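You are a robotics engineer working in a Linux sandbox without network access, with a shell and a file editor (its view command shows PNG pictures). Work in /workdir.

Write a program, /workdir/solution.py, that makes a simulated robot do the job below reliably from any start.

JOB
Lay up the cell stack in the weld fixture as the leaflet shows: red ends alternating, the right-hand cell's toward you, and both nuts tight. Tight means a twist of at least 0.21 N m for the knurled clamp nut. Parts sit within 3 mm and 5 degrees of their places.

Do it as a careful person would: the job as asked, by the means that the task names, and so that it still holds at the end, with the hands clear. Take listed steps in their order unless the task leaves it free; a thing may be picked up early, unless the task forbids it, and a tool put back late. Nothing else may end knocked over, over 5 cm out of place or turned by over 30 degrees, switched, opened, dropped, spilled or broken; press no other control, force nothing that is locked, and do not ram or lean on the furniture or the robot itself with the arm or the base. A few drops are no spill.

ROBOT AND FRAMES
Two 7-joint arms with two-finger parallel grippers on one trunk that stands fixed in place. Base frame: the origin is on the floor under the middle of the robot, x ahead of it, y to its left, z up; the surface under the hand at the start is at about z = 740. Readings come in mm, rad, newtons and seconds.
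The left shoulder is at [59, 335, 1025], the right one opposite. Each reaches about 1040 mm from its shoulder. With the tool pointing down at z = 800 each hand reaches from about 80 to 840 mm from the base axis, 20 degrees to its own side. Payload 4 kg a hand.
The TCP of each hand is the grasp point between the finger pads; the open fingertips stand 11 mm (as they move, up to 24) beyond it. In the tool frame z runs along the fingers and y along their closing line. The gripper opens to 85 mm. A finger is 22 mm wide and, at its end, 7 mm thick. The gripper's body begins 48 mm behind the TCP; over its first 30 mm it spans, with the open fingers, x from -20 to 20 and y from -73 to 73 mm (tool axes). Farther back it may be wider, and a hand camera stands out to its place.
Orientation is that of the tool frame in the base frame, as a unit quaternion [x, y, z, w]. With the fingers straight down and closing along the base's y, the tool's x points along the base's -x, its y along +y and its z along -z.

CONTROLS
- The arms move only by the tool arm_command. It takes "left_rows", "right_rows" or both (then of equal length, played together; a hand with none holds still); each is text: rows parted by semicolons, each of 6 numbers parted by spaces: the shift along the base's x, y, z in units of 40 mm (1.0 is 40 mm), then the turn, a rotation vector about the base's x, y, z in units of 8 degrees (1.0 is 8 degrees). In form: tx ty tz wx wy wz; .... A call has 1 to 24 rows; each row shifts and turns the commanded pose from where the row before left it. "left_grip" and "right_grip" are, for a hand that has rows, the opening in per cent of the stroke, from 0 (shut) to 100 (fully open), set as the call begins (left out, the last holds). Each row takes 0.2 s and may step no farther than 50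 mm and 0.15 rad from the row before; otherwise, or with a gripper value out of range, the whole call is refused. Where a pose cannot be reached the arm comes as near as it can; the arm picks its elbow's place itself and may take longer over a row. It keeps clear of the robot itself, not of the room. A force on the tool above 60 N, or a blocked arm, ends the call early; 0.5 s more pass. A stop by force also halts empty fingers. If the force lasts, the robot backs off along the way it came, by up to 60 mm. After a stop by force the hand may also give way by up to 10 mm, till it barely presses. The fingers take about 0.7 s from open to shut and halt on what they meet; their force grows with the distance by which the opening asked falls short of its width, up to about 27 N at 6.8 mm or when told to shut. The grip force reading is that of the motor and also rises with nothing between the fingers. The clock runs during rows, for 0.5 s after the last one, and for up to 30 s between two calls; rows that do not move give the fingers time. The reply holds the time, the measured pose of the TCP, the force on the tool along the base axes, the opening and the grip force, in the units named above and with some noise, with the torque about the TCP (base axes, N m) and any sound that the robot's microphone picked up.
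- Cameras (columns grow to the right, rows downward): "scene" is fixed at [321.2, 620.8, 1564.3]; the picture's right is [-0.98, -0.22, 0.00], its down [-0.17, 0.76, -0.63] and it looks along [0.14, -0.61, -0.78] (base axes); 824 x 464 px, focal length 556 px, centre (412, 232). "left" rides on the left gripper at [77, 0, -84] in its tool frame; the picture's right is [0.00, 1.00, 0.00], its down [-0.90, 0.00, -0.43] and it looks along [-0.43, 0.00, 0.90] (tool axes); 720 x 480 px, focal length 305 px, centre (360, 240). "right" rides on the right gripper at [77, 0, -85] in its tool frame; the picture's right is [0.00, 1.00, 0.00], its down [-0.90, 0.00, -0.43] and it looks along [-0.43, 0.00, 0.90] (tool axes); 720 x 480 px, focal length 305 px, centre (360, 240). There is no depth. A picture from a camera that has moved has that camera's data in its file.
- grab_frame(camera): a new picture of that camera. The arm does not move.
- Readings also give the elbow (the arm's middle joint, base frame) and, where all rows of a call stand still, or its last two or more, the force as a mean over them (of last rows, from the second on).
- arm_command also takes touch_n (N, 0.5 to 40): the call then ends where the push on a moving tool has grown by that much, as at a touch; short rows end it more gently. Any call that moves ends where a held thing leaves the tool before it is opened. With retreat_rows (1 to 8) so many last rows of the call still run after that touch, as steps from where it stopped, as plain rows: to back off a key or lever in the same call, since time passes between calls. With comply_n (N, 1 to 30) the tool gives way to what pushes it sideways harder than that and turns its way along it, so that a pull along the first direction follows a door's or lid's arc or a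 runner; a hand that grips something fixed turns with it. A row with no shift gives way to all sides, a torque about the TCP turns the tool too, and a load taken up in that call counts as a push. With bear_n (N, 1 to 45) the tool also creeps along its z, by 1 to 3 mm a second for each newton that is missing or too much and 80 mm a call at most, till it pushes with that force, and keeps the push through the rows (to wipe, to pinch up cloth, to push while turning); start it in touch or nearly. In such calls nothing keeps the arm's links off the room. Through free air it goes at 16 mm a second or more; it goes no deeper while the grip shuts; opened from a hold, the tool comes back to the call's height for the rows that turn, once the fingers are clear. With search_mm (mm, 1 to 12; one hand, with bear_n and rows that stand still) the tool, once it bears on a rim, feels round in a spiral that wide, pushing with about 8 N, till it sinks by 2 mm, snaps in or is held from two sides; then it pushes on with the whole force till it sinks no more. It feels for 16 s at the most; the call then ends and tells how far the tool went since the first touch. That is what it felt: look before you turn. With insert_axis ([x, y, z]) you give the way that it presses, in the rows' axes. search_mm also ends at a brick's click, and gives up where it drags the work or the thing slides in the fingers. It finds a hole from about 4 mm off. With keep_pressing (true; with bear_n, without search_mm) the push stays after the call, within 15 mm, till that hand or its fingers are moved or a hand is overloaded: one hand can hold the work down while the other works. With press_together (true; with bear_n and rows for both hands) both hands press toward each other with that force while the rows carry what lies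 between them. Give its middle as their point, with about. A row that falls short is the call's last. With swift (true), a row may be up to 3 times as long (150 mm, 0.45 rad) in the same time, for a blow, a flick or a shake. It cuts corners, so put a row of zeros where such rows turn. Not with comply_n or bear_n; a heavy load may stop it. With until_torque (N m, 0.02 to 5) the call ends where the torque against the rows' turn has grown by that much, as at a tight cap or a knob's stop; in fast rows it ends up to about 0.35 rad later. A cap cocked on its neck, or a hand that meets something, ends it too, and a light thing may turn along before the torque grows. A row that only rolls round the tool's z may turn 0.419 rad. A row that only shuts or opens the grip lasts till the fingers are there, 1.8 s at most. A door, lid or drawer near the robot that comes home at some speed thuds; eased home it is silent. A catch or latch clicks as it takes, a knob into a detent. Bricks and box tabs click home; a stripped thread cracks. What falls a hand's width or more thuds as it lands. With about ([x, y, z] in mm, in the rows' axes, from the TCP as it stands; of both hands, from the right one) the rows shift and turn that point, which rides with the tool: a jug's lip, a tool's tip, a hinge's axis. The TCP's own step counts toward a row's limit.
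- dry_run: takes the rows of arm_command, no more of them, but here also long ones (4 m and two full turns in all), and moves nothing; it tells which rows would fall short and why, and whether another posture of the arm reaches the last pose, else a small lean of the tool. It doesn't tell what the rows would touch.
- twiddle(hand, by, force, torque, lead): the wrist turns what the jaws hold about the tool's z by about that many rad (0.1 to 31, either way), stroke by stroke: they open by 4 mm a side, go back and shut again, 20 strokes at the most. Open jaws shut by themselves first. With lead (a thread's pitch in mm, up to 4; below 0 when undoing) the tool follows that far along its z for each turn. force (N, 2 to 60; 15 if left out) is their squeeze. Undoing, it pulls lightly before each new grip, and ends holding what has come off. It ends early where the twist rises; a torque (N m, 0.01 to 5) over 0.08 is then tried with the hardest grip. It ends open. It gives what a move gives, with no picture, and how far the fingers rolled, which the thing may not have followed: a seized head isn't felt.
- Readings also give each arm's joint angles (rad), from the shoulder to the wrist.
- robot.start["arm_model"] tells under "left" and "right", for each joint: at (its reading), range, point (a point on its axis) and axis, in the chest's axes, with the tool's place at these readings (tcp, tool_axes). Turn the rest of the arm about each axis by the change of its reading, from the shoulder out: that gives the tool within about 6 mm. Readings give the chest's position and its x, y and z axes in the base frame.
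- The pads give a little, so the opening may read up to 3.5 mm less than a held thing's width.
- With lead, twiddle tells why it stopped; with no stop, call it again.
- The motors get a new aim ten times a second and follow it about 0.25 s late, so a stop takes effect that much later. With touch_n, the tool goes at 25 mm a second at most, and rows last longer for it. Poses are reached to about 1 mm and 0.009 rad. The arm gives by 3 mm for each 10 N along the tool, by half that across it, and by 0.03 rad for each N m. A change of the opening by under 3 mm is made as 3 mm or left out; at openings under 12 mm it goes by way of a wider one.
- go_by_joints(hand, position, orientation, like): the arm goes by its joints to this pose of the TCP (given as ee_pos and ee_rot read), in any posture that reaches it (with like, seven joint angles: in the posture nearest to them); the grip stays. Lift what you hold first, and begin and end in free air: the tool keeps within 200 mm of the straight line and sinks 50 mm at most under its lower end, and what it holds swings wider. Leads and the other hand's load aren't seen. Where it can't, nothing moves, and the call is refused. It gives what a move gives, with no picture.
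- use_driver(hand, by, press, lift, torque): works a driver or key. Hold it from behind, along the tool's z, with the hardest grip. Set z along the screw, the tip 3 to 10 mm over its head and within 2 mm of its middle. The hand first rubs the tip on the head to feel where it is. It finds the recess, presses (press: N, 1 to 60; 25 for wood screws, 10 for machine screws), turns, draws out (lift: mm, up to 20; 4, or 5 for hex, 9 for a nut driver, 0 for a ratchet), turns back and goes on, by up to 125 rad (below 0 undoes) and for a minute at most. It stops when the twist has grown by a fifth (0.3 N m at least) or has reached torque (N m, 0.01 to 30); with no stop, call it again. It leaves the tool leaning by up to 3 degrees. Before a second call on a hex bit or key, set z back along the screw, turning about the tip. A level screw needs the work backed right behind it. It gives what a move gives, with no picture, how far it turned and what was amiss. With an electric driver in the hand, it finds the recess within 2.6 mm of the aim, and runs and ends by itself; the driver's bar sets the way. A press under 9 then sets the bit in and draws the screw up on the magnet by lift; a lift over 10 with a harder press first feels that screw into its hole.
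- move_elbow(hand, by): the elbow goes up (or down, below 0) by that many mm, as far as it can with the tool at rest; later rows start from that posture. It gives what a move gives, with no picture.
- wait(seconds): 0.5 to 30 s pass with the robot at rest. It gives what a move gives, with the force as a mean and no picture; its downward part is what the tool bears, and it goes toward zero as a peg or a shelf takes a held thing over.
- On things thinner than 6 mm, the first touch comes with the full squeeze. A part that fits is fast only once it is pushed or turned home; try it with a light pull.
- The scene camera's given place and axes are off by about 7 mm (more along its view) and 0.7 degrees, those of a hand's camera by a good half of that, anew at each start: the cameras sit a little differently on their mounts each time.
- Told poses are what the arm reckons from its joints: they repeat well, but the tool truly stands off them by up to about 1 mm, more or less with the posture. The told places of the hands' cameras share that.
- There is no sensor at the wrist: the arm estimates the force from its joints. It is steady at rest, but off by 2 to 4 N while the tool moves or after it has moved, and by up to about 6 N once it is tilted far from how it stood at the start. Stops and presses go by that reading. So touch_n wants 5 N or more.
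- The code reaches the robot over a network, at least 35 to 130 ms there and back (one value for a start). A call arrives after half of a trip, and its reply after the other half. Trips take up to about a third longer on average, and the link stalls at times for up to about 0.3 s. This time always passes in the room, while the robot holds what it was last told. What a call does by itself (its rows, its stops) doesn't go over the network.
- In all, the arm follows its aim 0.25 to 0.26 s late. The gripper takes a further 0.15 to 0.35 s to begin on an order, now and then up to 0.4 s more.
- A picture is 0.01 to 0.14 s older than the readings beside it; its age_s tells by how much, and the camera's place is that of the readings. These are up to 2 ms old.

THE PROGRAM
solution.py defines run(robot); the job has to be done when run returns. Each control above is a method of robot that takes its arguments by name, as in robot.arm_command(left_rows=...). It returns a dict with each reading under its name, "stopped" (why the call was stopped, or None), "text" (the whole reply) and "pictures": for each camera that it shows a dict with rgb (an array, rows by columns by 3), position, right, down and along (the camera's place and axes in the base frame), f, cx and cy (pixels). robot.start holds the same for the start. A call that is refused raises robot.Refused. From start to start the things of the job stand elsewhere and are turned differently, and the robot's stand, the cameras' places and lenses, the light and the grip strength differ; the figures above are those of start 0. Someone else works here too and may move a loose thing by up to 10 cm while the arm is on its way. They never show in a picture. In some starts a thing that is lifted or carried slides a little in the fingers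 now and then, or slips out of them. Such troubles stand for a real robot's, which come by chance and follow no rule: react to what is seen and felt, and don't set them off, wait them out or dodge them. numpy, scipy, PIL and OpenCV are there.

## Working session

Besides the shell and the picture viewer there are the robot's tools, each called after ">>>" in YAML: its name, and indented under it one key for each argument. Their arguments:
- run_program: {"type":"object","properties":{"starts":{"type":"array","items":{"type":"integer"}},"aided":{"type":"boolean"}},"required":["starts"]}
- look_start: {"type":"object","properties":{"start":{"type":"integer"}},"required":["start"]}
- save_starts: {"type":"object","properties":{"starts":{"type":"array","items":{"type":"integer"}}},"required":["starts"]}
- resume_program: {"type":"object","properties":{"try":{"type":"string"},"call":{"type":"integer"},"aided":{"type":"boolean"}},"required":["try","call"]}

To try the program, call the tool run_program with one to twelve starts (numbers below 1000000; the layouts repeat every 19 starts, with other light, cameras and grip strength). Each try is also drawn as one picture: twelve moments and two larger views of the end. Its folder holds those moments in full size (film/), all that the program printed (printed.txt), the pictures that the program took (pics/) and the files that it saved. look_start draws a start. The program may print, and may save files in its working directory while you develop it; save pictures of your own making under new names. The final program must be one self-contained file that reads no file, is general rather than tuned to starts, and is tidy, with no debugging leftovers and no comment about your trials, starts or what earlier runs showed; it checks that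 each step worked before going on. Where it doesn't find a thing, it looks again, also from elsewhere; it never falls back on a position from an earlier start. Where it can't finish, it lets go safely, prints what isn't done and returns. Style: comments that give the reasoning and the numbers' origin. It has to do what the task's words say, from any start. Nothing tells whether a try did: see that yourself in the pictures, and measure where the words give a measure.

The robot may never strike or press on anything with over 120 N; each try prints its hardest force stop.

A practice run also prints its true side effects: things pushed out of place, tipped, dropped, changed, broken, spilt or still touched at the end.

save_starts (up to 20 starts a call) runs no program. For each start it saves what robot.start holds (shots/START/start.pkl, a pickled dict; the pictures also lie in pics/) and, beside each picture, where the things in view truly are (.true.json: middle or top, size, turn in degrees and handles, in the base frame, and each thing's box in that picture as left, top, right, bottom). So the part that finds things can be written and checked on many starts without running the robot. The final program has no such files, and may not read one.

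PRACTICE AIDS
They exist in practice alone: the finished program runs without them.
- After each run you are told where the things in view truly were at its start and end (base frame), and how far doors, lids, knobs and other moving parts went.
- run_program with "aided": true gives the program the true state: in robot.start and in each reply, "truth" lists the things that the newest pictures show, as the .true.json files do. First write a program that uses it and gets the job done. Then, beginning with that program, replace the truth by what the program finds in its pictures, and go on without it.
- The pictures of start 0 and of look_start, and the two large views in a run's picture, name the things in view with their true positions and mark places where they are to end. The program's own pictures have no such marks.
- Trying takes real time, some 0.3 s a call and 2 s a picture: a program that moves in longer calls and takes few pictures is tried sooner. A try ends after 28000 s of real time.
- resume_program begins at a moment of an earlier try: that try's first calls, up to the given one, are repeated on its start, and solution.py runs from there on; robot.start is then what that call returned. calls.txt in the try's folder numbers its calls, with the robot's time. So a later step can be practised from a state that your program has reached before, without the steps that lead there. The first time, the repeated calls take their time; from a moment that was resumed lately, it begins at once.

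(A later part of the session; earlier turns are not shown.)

```bash
cd /workdir/dev; ls; wc -l p*.py
```

```text
base.py
build.py
cv.py
dimfit.py
dims.py
e1.py
e2.py
e3.py
e4.py
e5.py
ed.py
ed2.py
fall.py
lg.sh
lg2.sh
lib.py
lint.py
mkresume.py
mont.py
old_p20.txt
p10_core.py
p20_shape.py
p30_kinds.py
p40_view.py
p50_hand.py
p60_bench.py
p65_fallen.py
p70_plan.py
p80_job.py
p90_dbg.py
replay.py
resume_extra.py
t1.py
t10.py
t11.py
t12.py
t13.py
t14.py
t15.py
t2.py
t20.py
t21.py
t22.py
t23.py
t24.py
t25.py
t26.py
t27.py
t28.py
t29.py
t3.py
t30.py
t31.py
t32.py
t33.py
t34.py
t35.py
t36.py
t37.py
t4.py
t40.py
t41.py
t42.py
t43.py
t43b.py
t44.py
t45.py
t46.py
t47.py
t48.py
t49.py
t5.py
t50.py
t51.py
t52.py
t53.py
t54.py
t55.py
t56.py
t57.py
t58.py
t59.py
t6.py
t7.py
t8.py
t9.py
tape.py
tp.py
v0.py
v1.py
x_drop.py
x_one.py
x_piv.py
x_post.py
    73 p10_core.py
   208 p20_shape.py
   257 p30_kinds.py
   147 p40_view.py
   242 p50_hand.py
   293 p60_bench.py
   143 p65_fallen.py
   463 p70_plan.py
   571 p80_job.py
    83 p90_dbg.py
  2480 total
```

```bash
cd /workdir/dev; cat p80*.py
```

```text
# ---------------------------------------------------------------- the job

class Job:
    def __init__(self, robot):
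        self.robot = robot
        self.hands = [Hand(robot, 'right'), Hand(robot, 'left')]
        self.bench = Bench()
        self.steps = make_steps()
        self.places = [place for step in self.steps for place in step]
        self.fixture = None
        self.busy = None        # the hand that is out over the bench
        self.move = None        # the move that it is making

    # ------------------------------------------------------------ looking round

    def park(self, hand):
        hand.travel(hand.rest, OPEN)

    def other(self, hand):
        return self.hands[hand is self.hands[0]]

    def use(self, hand):
        """Only one hand is over the bench at a time."""
        if self.busy is not hand:
            self.park(self.other(hand))
        self.busy = hand
        if hand.twisted:
            self.park(hand)

    def look(self, hand, target, height, yaw, lean=0.0):
        """A picture of a point. It is of use even if the arm doesn't quite get there."""
        self.use(hand)
        for more in range(0, 200, 30):
            T = hand.overlooking(target, height + more, yaw, lean)
            if not self.bench.of(LEAFLET) or clearance([T], (OPEN,), solids(self.bench.others())) > 8:
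                break
        with contextlib.suppress(Trouble):
            hand.travel(T, OPEN)
        return hand.picture()

    def spot_fixture(self, views):
        """The fixture's rough pose from these pictures, or else from new ones of the bench."""
        stations = [(hand, np.array([x, 150 * hand.sign, BENCH_Z])) for x in (550, 400, 700) for hand in self.hands]
        while True:
            found = [one for view in views for one in guesses(view, FIXTURE, BENCH_Z, np.arange(-28, 29, 4), 1)]
            log('spot', [(round(s, 2), show(T)) for s, T in found])  # dbg
            if found:
                return max(found, key=lambda one: one[0])[1]
            if not stations:
                raise Trouble('the weld fixture is not to be seen')
            views = [self.look(*stations.pop(0), 380, 0)]

    def calibrate(self, hand, T):
        """Measures a hand's camera against the fixture, seen from three sides. A right fit
        meets about 0.7 of the edges."""
        for turn in (0, 15, 30):
            views = [self.look(hand, carry(T, (0, 0, 30)), 260, hand.sign * (yaw + turn), lean)
                     for yaw, lean in ((5, 15), (90, 0), (180, -20))]
            errors, T, quality = calibrate(views, self.spot_fixture(views[::-1][:1 + turn]))
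            log('calibrated', hand.side, errors, quality, show(T))  # dbg
            if quality > 0.5:
                break
        else:
            raise Trouble('the weld fixture could not be measured')
        if self.fixture is None:
            self.fixture = Thing(FIXTURE, pose((*T[:2, 3], BENCH_Z), yaw_of(T)), loose=False)
            self.bench.things.append(self.fixture)
        hand.errors = np.r_[errors, self.fixture.pose[:3, 3] - T[:3, 3]]
        for view in views:
            view.correct(hand.errors)
        return views

    def sweep(self, hand, turn=0):
        """Pictures of a hand's half of the bench: behind the fixture, the rack, and the front."""
        s, middle = hand.sign, self.fixture.pose[:3, 3]
        back, front = ((200, 420), (420, 170)) if s > 0 else ((0, -260), (-290, -60))
        stations = [((120, y, 0), 320, 180 - turn, -22) for y in back] + [((40, 270 * s, 50), 290, 5 + turn, 0)]
        stations += [((-150, y, 0), 320, 5 + turn, -8) for y in front]
        return [self.look(hand, middle + at, height, s * yaw, lean) for at, height, yaw, lean in stations]

    def survey(self):
        T = self.spot_fixture([View(self.robot.start['pictures'][hand.side], OPEN, hand.errors) for hand in self.hands])
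        views = []
        for hand in self.hands:
            views += self.calibrate(hand, T) + self.sweep(hand)
            T = self.fixture.pose
        self.bench.take_in(views)
        for rack in RACKS:
            self.bench.add_rack(rack, views)
        self.bench.add_leaflet(T)
        for hand in self.hands:
            hand.far_x = T[0, 3] + 120

    def search_round(self, kind, near):
        """Looks at a spot from four sides for a missing thing, standing or fallen. A true sighting
        of a fallen one scores 0.3 to 0.6, others up to 0.2; one far off the spot is looked at again."""
        for last in (False, True):
            hand = min(self.hands, key=lambda hand: norm(hand.shoulder - near) - 120 * (hand is self.busy))
            views = [self.look(hand, near, 280, hand.sign * yaw, 11) for yaw in (275, 185, 95, 5)]
            self.bench.take_in(views)
            if kind not in self.bench.missing():
                return
            score, thing = fallen_sighting(views, kind, self.bench, near, 180)
            log('  sighting', kind.name, near, round(score, 2), show(thing.pose), 'TRUTH', true_near(views[-1].truth, kind, thing.pose) or true_all(views[-1].truth, kind))  # dbg
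            if score > 0.26 and (last or norm(thing.middle[:2] - near[:2]) < 70):
                self.bench.things.append(thing)
                return
            if score < 0.15:
                return
            near = np.r_[thing.middle[:2], BENCH_Z]

    def search(self, kind):
        """Looks for a missing thing where one was lost, and then all over the bench."""
        bench = self.bench
        while bench.lost[kind] and kind in bench.missing():
            self.search_round(kind, bench.lost[kind].pop())
        for turn in (0, 70):
            if kind in bench.missing():
                views = [view for hand in self.hands for view in self.sweep(hand, turn)]
                bench.take_in(views)
                for spot in hunches(views, kind, bench):
                    if kind in bench.missing():
                        self.search_round(kind, spot)
        bench.lost[kind].clear()

    # ------------------------------------------------------------ taking up

    def inspect(self, move):
        """Looks at a standing thing from close above, and tells whether all there is as was planned for."""
        hand, thing = move.hand, move.thing
        before, known = thing.pose, list(self.bench.things)
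        yaw = hand.numbers(pick_pose(hand, move.grasp, before))[5]
        # From a little to one side, a tall thing shows its face, and with that its lean.
        aside = pose(yaw=yaw)[:3, 1] * (55 if thing.kind.height > 50 else 0)
        aside *= np.sign(aside @ (hand.shoulder - thing.top))
        thing.views = [self.look(hand, thing.top + aside, 200, yaw, min(max(move.grasp.lean, -12), 12))]
        self.bench.check(thing.views, thing, close=True)
        self.bench.take_in(thing.views)
        change = inv(before) @ thing.pose
        log('  inspect', self.bench.things == known, show(change))  # dbg
        return self.bench.things == known and norm(change[:3, 3]) < 5 and norm(turn_of(change)) < 5

    def approach(self, move):
        """Brings the open fingers close to a thing, and measures it once more from there."""
        hand, grasp, thing = move.hand, move.grasp, move.thing
        kind, views = thing.kind, thing.views
        self.bench.stir(thing)
        hand.travel(pick_pose(hand, grasp, thing.pose) @ grasp.way[0], opening(grasp.span, PICK_PLAY))
        close = hand.picture()
        spread = (1.5, 1.5, 1.5, 1, 1, 1) if move.rescue else known_spread(kind)
        T, edges = settle([*views, close], kind, thing.pose, spread, 2.5, self.bench.others(thing))
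        log('  hover', edges, round(colour_at(close, kind, T, True), 2), show(inv(thing.pose) @ T), show(T))  # dbg
        # Metal mirrors the black gripper from here, so edges have to tell: 0.4 or more are met if it is there.
        if edges[-1] < 0.22 and not move.rescue and self.bench.uncovered(close, thing).mean() > 0.7:
            raise Trouble('the %s is no longer where it was' % kind.name)
        thing.pose = move.origin = T

    def grab(self, move):
        """Feels the open fingers round a thing, and shuts them."""
        hand, grasp, thing = move.hand, move.grasp, move.thing
        tool = pick_pose(hand, grasp, thing.pose)
        way = [tool @ step for step in grasp.way]
        hand.move(way[0] @ pose(-3 * grasp.out))
        for n, goal in enumerate(way[1:]):
            if hand.feel(goal, 15.0 if n else 7.0) and (inv(goal) @ hand.tool)[:3, 3] @ grasp.out > 2.5:
                hand.move(way[0])
                raise Trouble('the fingers met something beside the %s' % thing.kind.name)
            log('  way', bool(hand.reply['stopped']), show(inv(goal) @ hand.tool), hand.force) if move.rescue else 0  # dbg
        if grasp.sink and not hand.reply['stopped']:
            hand.feel(way[-1] @ pose(-grasp.sink * grasp.out), 5.0, 1.0)
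        hand.grip(0)
        log('  gripped', hand.width, hand.reply[hand.side + '_finger_force'], hand.force, show(inv(tool) @ hand.tool))  # dbg
        # On these hard things the pads give by 1 mm at the most; a bridge may also turn between them.
        if not grasp.width - (4 if thing.kind is BRIDGE else 2) < hand.width < grasp.span + 2.5:
            self.back_out(move)
            raise Trouble('the fingers did not shut on the %s as they should' % thing.kind.name)
        hand.hold = grasp.squared(grasp.pose @ inv(thing.pose @ grasp.pick) @ hand.tool)
        hand.load, hand.held_width, thing.loose = thing, min(hand.width, grasp.width), False

    def back_out(self, move):
        """Leaves a thing as it was, after the fingers have shut on it."""
        hand, grasp = move.hand, move.grasp
        hand.load = None
        hand.grip(opening(max(grasp.span, hand.width), PICK_PLAY))
        hand.move(hand.aim @ grasp.way[0])

    def lift(self, move):
        """A fallen thing may be caught under something, so it is lifted by feel."""
        hand, thing = move.hand, move.thing
        if not move.rescue:
            hand.move(shifted(hand.aim, 30 * Z), 10.0)
            return
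        planner, start = Planner(self.hands, self.bench, thing), hand.aim
        if hand.feel(shifted(start, planner.way_out(move.grasp)), 16 + 10 * thing.kind.mass):
            hand.feel(start)
            self.back_out(move)
            thing.loose = True
            raise Trouble('the %s is caught on something' % thing.kind.name)
        note('lifted', move, hand.picture())  # dbg
        move.origin = planner.refuge(hand, move.grasp, move.origin)

    def stand_up(self, move):
        hand, arc = move.hand, rising(move.origin)
        hand.follow([hand.aim] + swung(arc, hand.hold, move.swing))
        self.let_go(move, arc[-1])

    def shove(self, thing):
        """Pushes a thing that the fingers can't get round, if there is a way to."""
        for cost, hand, width, first, last, press in Planner(self.hands, self.bench, thing).pushes()[:12]:
            self.use(hand)
            if hand.allows([hand.aloft(first), first, last, hand.aloft(last)]):
                log('SHOVE', thing.kind.name, hand.side, round(cost, 1), width, press, hand.numbers(first), hand.numbers(last))  # dbg
                self.bench.snags.append(first)
                self.bench.stir(thing)
                hand.travel(shifted(first, 30 * Z), width)
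                if press:
                    hand.feel(shifted(first, -32 * Z))
                    hand.command(hand.line(shifted(hand.aim, (last - first)[:3, 3]), 3.0), bear_n=press)
                elif not hand.feel(first):
                    hand.feel(last, 14 + 10 * thing.kind.mass)
                log('  shoved', hand.reply['stopped'], hand.numbers(hand.aim), hand.force)  # dbg
                thing.pose = shifted(thing.pose, (hand.tool - first)[:3, 3] * (1, 1, 0))
                # Where the tool was aimed shows only once it is free again.
                hand.command(hand.line(shifted(hand.aim, 20 * Z if press else 6 * unit((first - last)[:3, 3])), 8.0))
                hand.aim = hand.tool
                hand.move(hand.aloft(hand.aim), 15.0)
                return

    # ------------------------------------------------------------ handing over

    def meet(self, move):
        """Holds the thing out where the other hand can take it, and gives that hand's move."""
        giver, taker = move.hand, self.other(move.hand)
        planner = Planner(self.hands, self.bench, move.thing)
        for _, T, taking in planner.meetings(giver, giver.hold, giver.width, planner.takings(taker, move.place))[:12]:
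            take, leave = T @ taking.grasp.pose, taking.goal @ taking.grasp.pose
            log('  meeting', show(T), gshow(taking.grasp), giver.numbers(T @ giver.hold), taker.numbers(take))  # dbg
            if giver.allows([giver.aloft(giver.aim), T @ giver.hold]):
                giver.travel(T @ giver.hold)
                if taker.allows([take @ pose((0, 0, -100)), take]):
                    taking.origin = planner.refuge(taker, taking.grasp, move.origin)
                    return taking
        raise Trouble('the %s could not be handed over' % move.thing.kind.name)

    def hand_over(self, move):
        """Gives the thing to the other hand. As it may have swung in the first one, it is
        measured from there and from two places on the other's way."""
        taking = self.meet(move)
        giver, taker, thing, grasp = move.hand, taking.hand, move.thing, taking.grasp
        views, fingers = [giver.picture()], [(make_fingers(giver.width), giver.tool)]
        take = thing.pose @ grasp.pose
        aside = -60 * np.sign((inv(take) @ giver.tool @ pose((0, 0, -100)))[1, 3])
        try:
            for go, step, reach in ((taker.travel, pose((0, aside, -100)), 10), (taker.move, grasp.way[0] @ pose(10 * grasp.out), 3)):
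                go(thing.pose @ grasp.pose @ step, width=grasp.width + 20)
                views.append(taker.picture())
                thing.pose, edges = tumbled_fit(views, thing.kind, thing.pose, reach, fingers)
                log('  offered', round(edges, 2), show(inv(giver.tool @ inv(giver.hold)) @ thing.pose), 'TRUTH', true_near(views[-1].truth, thing.kind, thing.pose))  # dbg
            giver.hold = inv(thing.pose) @ giver.tool
            self.grab(taking)
        except Trouble:
            self.withdraw(taker)
            raise
        self.busy, self.move, giver.load = taker, taking, None
        giver.grip(opening(move.grasp.width, 20))
        self.withdraw(giver)
        return taking

    def withdraw(self, hand):
        hand.move(hand.aim @ pose((0, 0, -100)), 15.0)
        self.park(hand)

    # ------------------------------------------------------------ setting down

    def gauge(self, move, view):
        """Measures how the thing sits in the fingers."""
        hand, thing = move.hand, move.thing
        T = held_pose(view, thing.kind, thing.pose, move.grasp.frame)
        log('  in hand', show(inv(thing.pose @ move.grasp.frame) @ T @ move.grasp.frame), 'w', hand.width)  # dbg
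< truncated lines 282-288 >
        hand.travel(hand.aloft(move.goal @ hand.hold))
        hand.picture()
        with contextlib.suppress(Trouble):
            other.travel(other.overlooking(thing.middle, 140, 270 * other.sign, 48), OPEN)
        view = other.picture()
        self.park(other)
        T = side_pose(view, thing.kind, thing.pose, move.grasp.frame, [(make_fingers(hand.width), hand.tool)])
        log('  witness', show(inv(thing.pose @ move.grasp.frame) @ T @ move.grasp.frame), 'TRUTH', true_near(view.truth, thing.kind, T))  # dbg
        note('witness', move, view, out=T)  # dbg
        hand.hold = move.grasp.squared(inv(T) @ hand.tool)

    def sight(self, move):
        """Takes a picture, and from it measures both the thing and its goal, so that the
        camera's and the arm's errors drop out. The busbars go by the carrier's windows."""
        view = move.hand.picture()
        # Close over the comb, a sheet's foot can't be told from the slot behind it.
        if move.thing.kind not in SHEETS:
            self.gauge(move, view)
        anchor = self.bench.of(CARRIER)[0] if move.thing.kind in BUSBARS else self.fixture
        T, (edges,) = settle([view], anchor.kind, anchor.pose, (1, 1, 1, 0.1, 0.1, 0.2), 2, self.bench.others(anchor),
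                             pose(carry(anchor.pose, (0, 0, 60 * (anchor.kind is FIXTURE)))))
        seen = T @ inv(self.fixture.pose @ pose((0, 0, CARRIER_Z * (anchor.kind is CARRIER)))) @ move.goal
        log('  anchor', round(edges, 2), show(inv(move.goal) @ seen), 'miss', show(inv(seen) @ move.thing.pose))  # dbg
        return seen

    def let_go(self, move, T, loose=True):
        """Opens the fingers from a thing that is to rest at T, and draws them off it."""
        hand, grasp = move.hand, move.grasp
        move.thing.pose, move.thing.loose, hand.load = T, loose, None
        hand.grip(opening(grasp.width, PUT_PLAY))
        hand.move(shifted(hand.aim, (grasp.depth + 10) * (T @ grasp.side)[:3, 2]), 8.0)

    def set_down(self, move, T):
        """Sets a thing on the mat, or back in its rack, and lets go when that bears it."""
        hand = move.hand
        hand.travel(shifted(T @ hand.hold, 45 * Z))
        self.gauge(move, hand.picture())
        hand.move(shifted(T @ hand.hold, 35 * Z))
        hand.feel(shifted(T @ hand.hold, -4 * Z))
        log('  set down', show(inv(T) @ hand.tool @ inv(hand.hold)), hand.force)  # dbg
        self.let_go(move, T)

    def line_up(self, move, offset):
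        """Brings the thing to just over its guides, and gives its goal as seen from there."""
        hand, entry = move.hand, move.place.entry
        # A sheet first stops where the camera sees its foot against the fixture's plain floor.
        first = (move.goal @ move.grasp.frame)[:3, :3] @ ((35, 0, 30) if move.thing.kind in SHEETS else (0, 0, 20))
        hand.travel(shifted(move.goal @ hand.hold, first + entry * Z))
        self.gauge(move, hand.picture())
        seen = shifted(move.goal, offset)
        # Small moves end up to 1 mm off, so it closes in till one ends well.
        for height in (12, 8, 5, 3):
            hand.move(shifted(seen @ hand.hold, (entry + height) * Z))
            seen = shifted(self.sight(move), offset)
            miss = inv(seen) @ move.thing.pose
            if height < 12 and norm(miss[:2, 3]) < 0.5 and tilt_of(miss) < 0.5:
                break
        return seen

    def insert(self, move):
        """Feeds a thing into its place by feel. If it catches, it is lifted, measured again and
        tried a little to one side."""
        hand, place, kind = move.hand, move.place, move.thing.kind
        obstacles = solids(self.bench.others(move.thing))
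        widths = move.grasp.width, opening(move.grasp.width, PUT_PLAY)
        for n, (dx, dy) in enumerate(((0, 0), (0, 0), (0, 0.8), (0, -0.8), (1.2, 0), (-1.2, 0), (2.5, 0), (-2.5, 0))):
            if kind in (*SHEETS, CELL) and (n in (1, 4) or n == 0 and move.rescue):
                self.witness(move)
            seen = self.line_up(move, (dx, dy, 0))
            # Beside a neighbour the fingers can't follow a cell to the floor; it slides the last bit.
            short = next((z for z in range(25) if kind is not CELL
                          or clearance([shifted(move.goal @ hand.hold, z * Z)], widths, obstacles) > 1), 25)
            hand.feel(shifted(seen @ hand.hold, (short or -3) * Z), 8.0)
            left = (inv(seen) @ hand.tool @ inv(hand.hold))[2, 3]
            log('  fed', bool(hand.reply['stopped']), 'short', short, show(inv(seen) @ hand.tool @ inv(hand.hold)), hand.force)  # dbg
            if left < short + min(place.entry / 2, 6):
                break
            log('  CAUGHT')  # dbg
            hand.move(shifted(hand.aim, (place.entry + 20 - left) * Z), 8.0)
        else:
            raise Trouble('the %s did not go in' % place.name)
        place.move = move
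        if kind is NUT:
            self.tighten(move)
        self.let_go(move, shifted(move.goal, -place.thread * Z), loose=False)

    def twiddle(self, hand, by, torque):
        """Turns a nut down, and tells whether the twist rose. The stud is M8, so 1.25 mm a turn."""
        hand.call(self.robot.twiddle, hand=hand.side, by=by, force=20, torque=torque, lead=1.25)
        hand.aim = hand.tool
        log('  twiddle', torque, hand.reply.get('fingers rolled'), hand.reply['stopped'], hand.numbers(hand.aim))  # dbg
        return bool(hand.reply['stopped'])

    def tighten(self, move):
        """Spins a nut down till it stops twice running at 0.3 N m. As the wrist's reading of a twist
        can be 0.2 N m off, it then gets a last turn up to 0.45 N m or till the pads slip."""
        hand, stops = move.hand, []
        hand.load = None
        tight = shifted(move.goal @ move.grasp.pose, -move.place.thread * Z)
        while len(stops) < 8 and stops[-2:] != [True, True]:
            stops.append(self.twiddle(hand, 31, 0.3))
            # The open fingers go back onto the stud's axis, 3 mm up for the turns of the next call.
            level = pose(tight[:3, 3] + 3 * Z, yaw_of(hand.aim)) @ DOWN
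            hand.follow([hand.aim, level, level])
        self.twiddle(hand, 1.5, 0.45)

    def press(self, move):
        """Pushes a thing that stands proud down into its guides, one finger each side of its middle."""
        hand, thing = move.hand, move.thing
        tools = [thing.pose @ pose((0, 0, thing.kind.height + fingertip(45)), yaw_of(move.grasp.side) + turn) @ DOWN
                 for turn in (90, -90)]
        tool = min(tools, key=lambda tool: strain(hand, tool, thing.kind))
        hand.travel(shifted(tool, 8 * Z), 45)
        hand.feel(shifted(tool, (move.goal[2, 3] - thing.pose[2, 3] - 4) * Z), 14.0)
        hand.move(shifted(hand.aim, 25 * Z))

    def seated(self, move):
        """Looks whether a thing sits in its place, and measures it."""
        hand, thing, place = move.hand, move.thing, move.place
        seat = min(place.seats(self.fixture.pose), key=lambda T: norm(turn_of(inv(T) @ thing.pose)))
        self.use(hand)
        yaw = hand.numbers(move.goal @ move.grasp.pose)[5]
        thing.views = [self.look(hand, thing.top + pose(yaw=yaw)[:3, 1] * aside, 170, yaw) for aside in (-45, 45)]
        return self.bench.seated(thing, seat, place.entry + place.thread)

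    def confirm(self, move):
        """Checks a thing in its place, and helps it home if it stands proud. If it doesn't get
        there, it counts as loose again."""
        place, thing = move.place, move.thing
        for attempt in range(3):
            if self.seated(move):
                thing.views = []
                return
            over = norm(thing.pose[:2, 3] - move.goal[:2, 3]) < 4
            if thing not in self.bench.things or not over or thing.kind in BUSBARS or attempt == 2:
                break
            if thing.kind is NUT:
                move.hand.travel(thing.pose @ move.grasp.pose, opening(move.grasp.width, PICK_PLAY))
                self.tighten(move)
            else:
                self.press(move)
        place.move, thing.loose = None, True
        raise Trouble('the %s does not sit right' % place.name)

    # ------------------------------------------------------------ the steps

    def choose(self, moves):
        """The cheapest of the moves that the arm's joints allow."""
        for move in sorted(moves, key=lambda move: move.cost)[:12]:
            hand, take, leave = move.hand, pick_pose(move.hand, move.grasp, move.thing.pose), move.goal @ move.grasp.pose
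            self.use(hand)
            up, over = (hand.aloft(shifted(T, (CLEAR_Z - at[2, 3]) * Z)) for T, at in ((take, move.thing.pose), (leave, move.goal)))
            onward = [up, over, shifted(leave, (move.place.entry + 15 if move.place else 15) * Z), leave]
            if move.grasp.use == 'raise':
                onward = swung(rising(move.thing.pose), move.grasp.pose, move.swing)[5::5]
            if hand.allows([hand.aloft(take), take] + onward[:1 if move.relay else None]):
                return move
            log('  not allowed', hand.side, hand.numbers(take), hand.numbers(leave))  # dbg
        return None

    def best_move(self, planners, place):
        """A move in two parts takes longer, so it is weighed only where the direct ones are awkward."""
        moves = [move for planner in planners for move in planner.direct(place)]
        return (self.choose([move for move in moves if move.cost < AWKWARD])
                or self.choose([move for move in moves if move.cost >= AWKWARD]
                               + [move for planner in planners for move in planner.indirect(place)]))

    def plan(self, places):
        """The next move toward filling one of these places. What has fallen may be in the way of
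        the rest, so it goes first if it can."""
        bench = self.bench
        if not any(place.move for place in self.places):
            for thing in hemmed_in(self.hands, bench, self.fixture.pose, self.places):
                move = self.choose(Planner(self.hands, bench, thing).staging(next(p for p in self.places if p.kind is thing.kind)))
                if move:
                    return move
        kinds = [place.kind for place in places]
        for kind in bench.missing():
            if kind in kinds and bench.lost[kind] or kind is kinds[0] and not bench.loose(kind):
                self.search(kind)
        planners = functools.lru_cache(None)(lambda thing: Planner(self.hands, bench, thing))
        for fallen, place in itertools.product((True, False), places):
            move = self.best_move([planners(thing) for thing in bench.loose(place.kind) if thing.fallen == fallen], place)
            if move:
                return move
        found = sorted((thing for kind in kinds for thing in bench.loose(kind)), key=lambda thing: -thing.fallen * thing.middle[2])
        if not found:
            raise Trouble('no %s was found' % kinds[0].name)
        if found[0].fallen or found[0].kind not in SHEETS:
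            self.shove(found[0])
        bench.forget(found[0])
        raise Trouble('the %s could not be taken as it lay' % found[0].kind.name)

    def advance(self, places):
        """Makes one move toward filling one of these places."""
        move = self.move = self.plan(places)
        log(move.place.name if move.place else 'STAGE ' + move.thing.kind.name, 'RESCUE' * move.rescue, 'RELAY' * move.relay, move.hand.side, 'cost %.1f' % move.cost, gshow(move.grasp), show(move.thing.pose), '->', show(move.goal))  # dbg
        if not move.rescue and not self.inspect(move):
            return
        # The try is held against this grasp till it has succeeded, so that another is chosen next.
        self.bench.snags.append(pick_pose(move.hand, move.grasp, move.thing.pose))
        self.approach(move)
        self.grab(move)
        if move.grasp.use == 'raise':
            self.stand_up(move)
            return
        self.lift(move)
        if move.relay:
            move = self.hand_over(move)
        if move.place:
            self.insert(move)
            self.confirm(move)
        else:
            self.set_down(move, move.goal)
        self.bench.snags.pop()

    def tidy_up(self):
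        """After each move, done or not: what is still held is put down, and what has left the
        fingers, or lies and may have been stirred by them, will have to be found again."""
        hand, move, self.move = self.busy, self.move, None
        if hand.load and not hand.lost_load():
            with contextlib.suppress(Trouble):
                self.set_down(move, move.origin)
        held, hand.load = hand.load, None
        if held and not hand.lost_load():
            # The arm can't get there, so the thing is lowered onto whatever is under it.
            hand.feel(shifted(hand.aim, (BENCH_Z - hand.aim[2, 3]) * Z))
            hand.grip(opening(hand.width, PICK_PLAY))
        if held:
            held.pose = hand.tool @ inv(hand.hold)
        for thing in [thing for thing in self.bench.things if thing is held or thing.fallen and not thing.views]:
            self.bench.forget(thing)

    def work(self, step):
        """Fills the places of one step. They are all looked at again if there was trouble meanwhile,
        and in the last step, whose parts only lie in their windows."""
        troubles, doubtful = 0, list(step) * (step is self.steps[-1])
        for _ in range(8 * len(step) + MOST_TROUBLES):
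            snapshot(self)  # dbg
            places = [place for place in step if not place.move]
            if not places and not doubtful:
                return
            try:
                if places:
                    self.advance(places)
                else:
                    self.confirm(doubtful.pop().move)
            except Trouble as trouble:
                print('Trouble:', trouble)
                log('TROUBLE', trouble)  # dbg
                troubles, doubtful = troubles + 1, list(step)
            self.tidy_up()
            if troubles > MOST_TROUBLES:
                break
        raise Trouble('a step could not be finished')

    def do(self):
        try:
            self.survey()
            for step in self.steps:
                self.work(step)
        except Trouble as trouble:
            print('Giving up:', trouble)
        for hand in self.hands:
            with contextlib.suppress(Trouble):
                self.park(hand)
        left = [place.name for place in self.places if not place.move]
        print('Not in place: ' + ', '.join(left) if left else 'The stack is laid up and both nuts are tight.')


MOST_TROUBLES = 15      # in one step


def run(robot):
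    robot = Recorder(robot)  # dbg
    try:  # dbg
        Job(robot).do()  # dbg
    except Exception:  # dbg
        import traceback; log(traceback.format_exc()); print('CRASH')  # dbg
    finally:  # dbg
        robot.save()  # dbg
    return  # dbg
    Job(robot).do()
```

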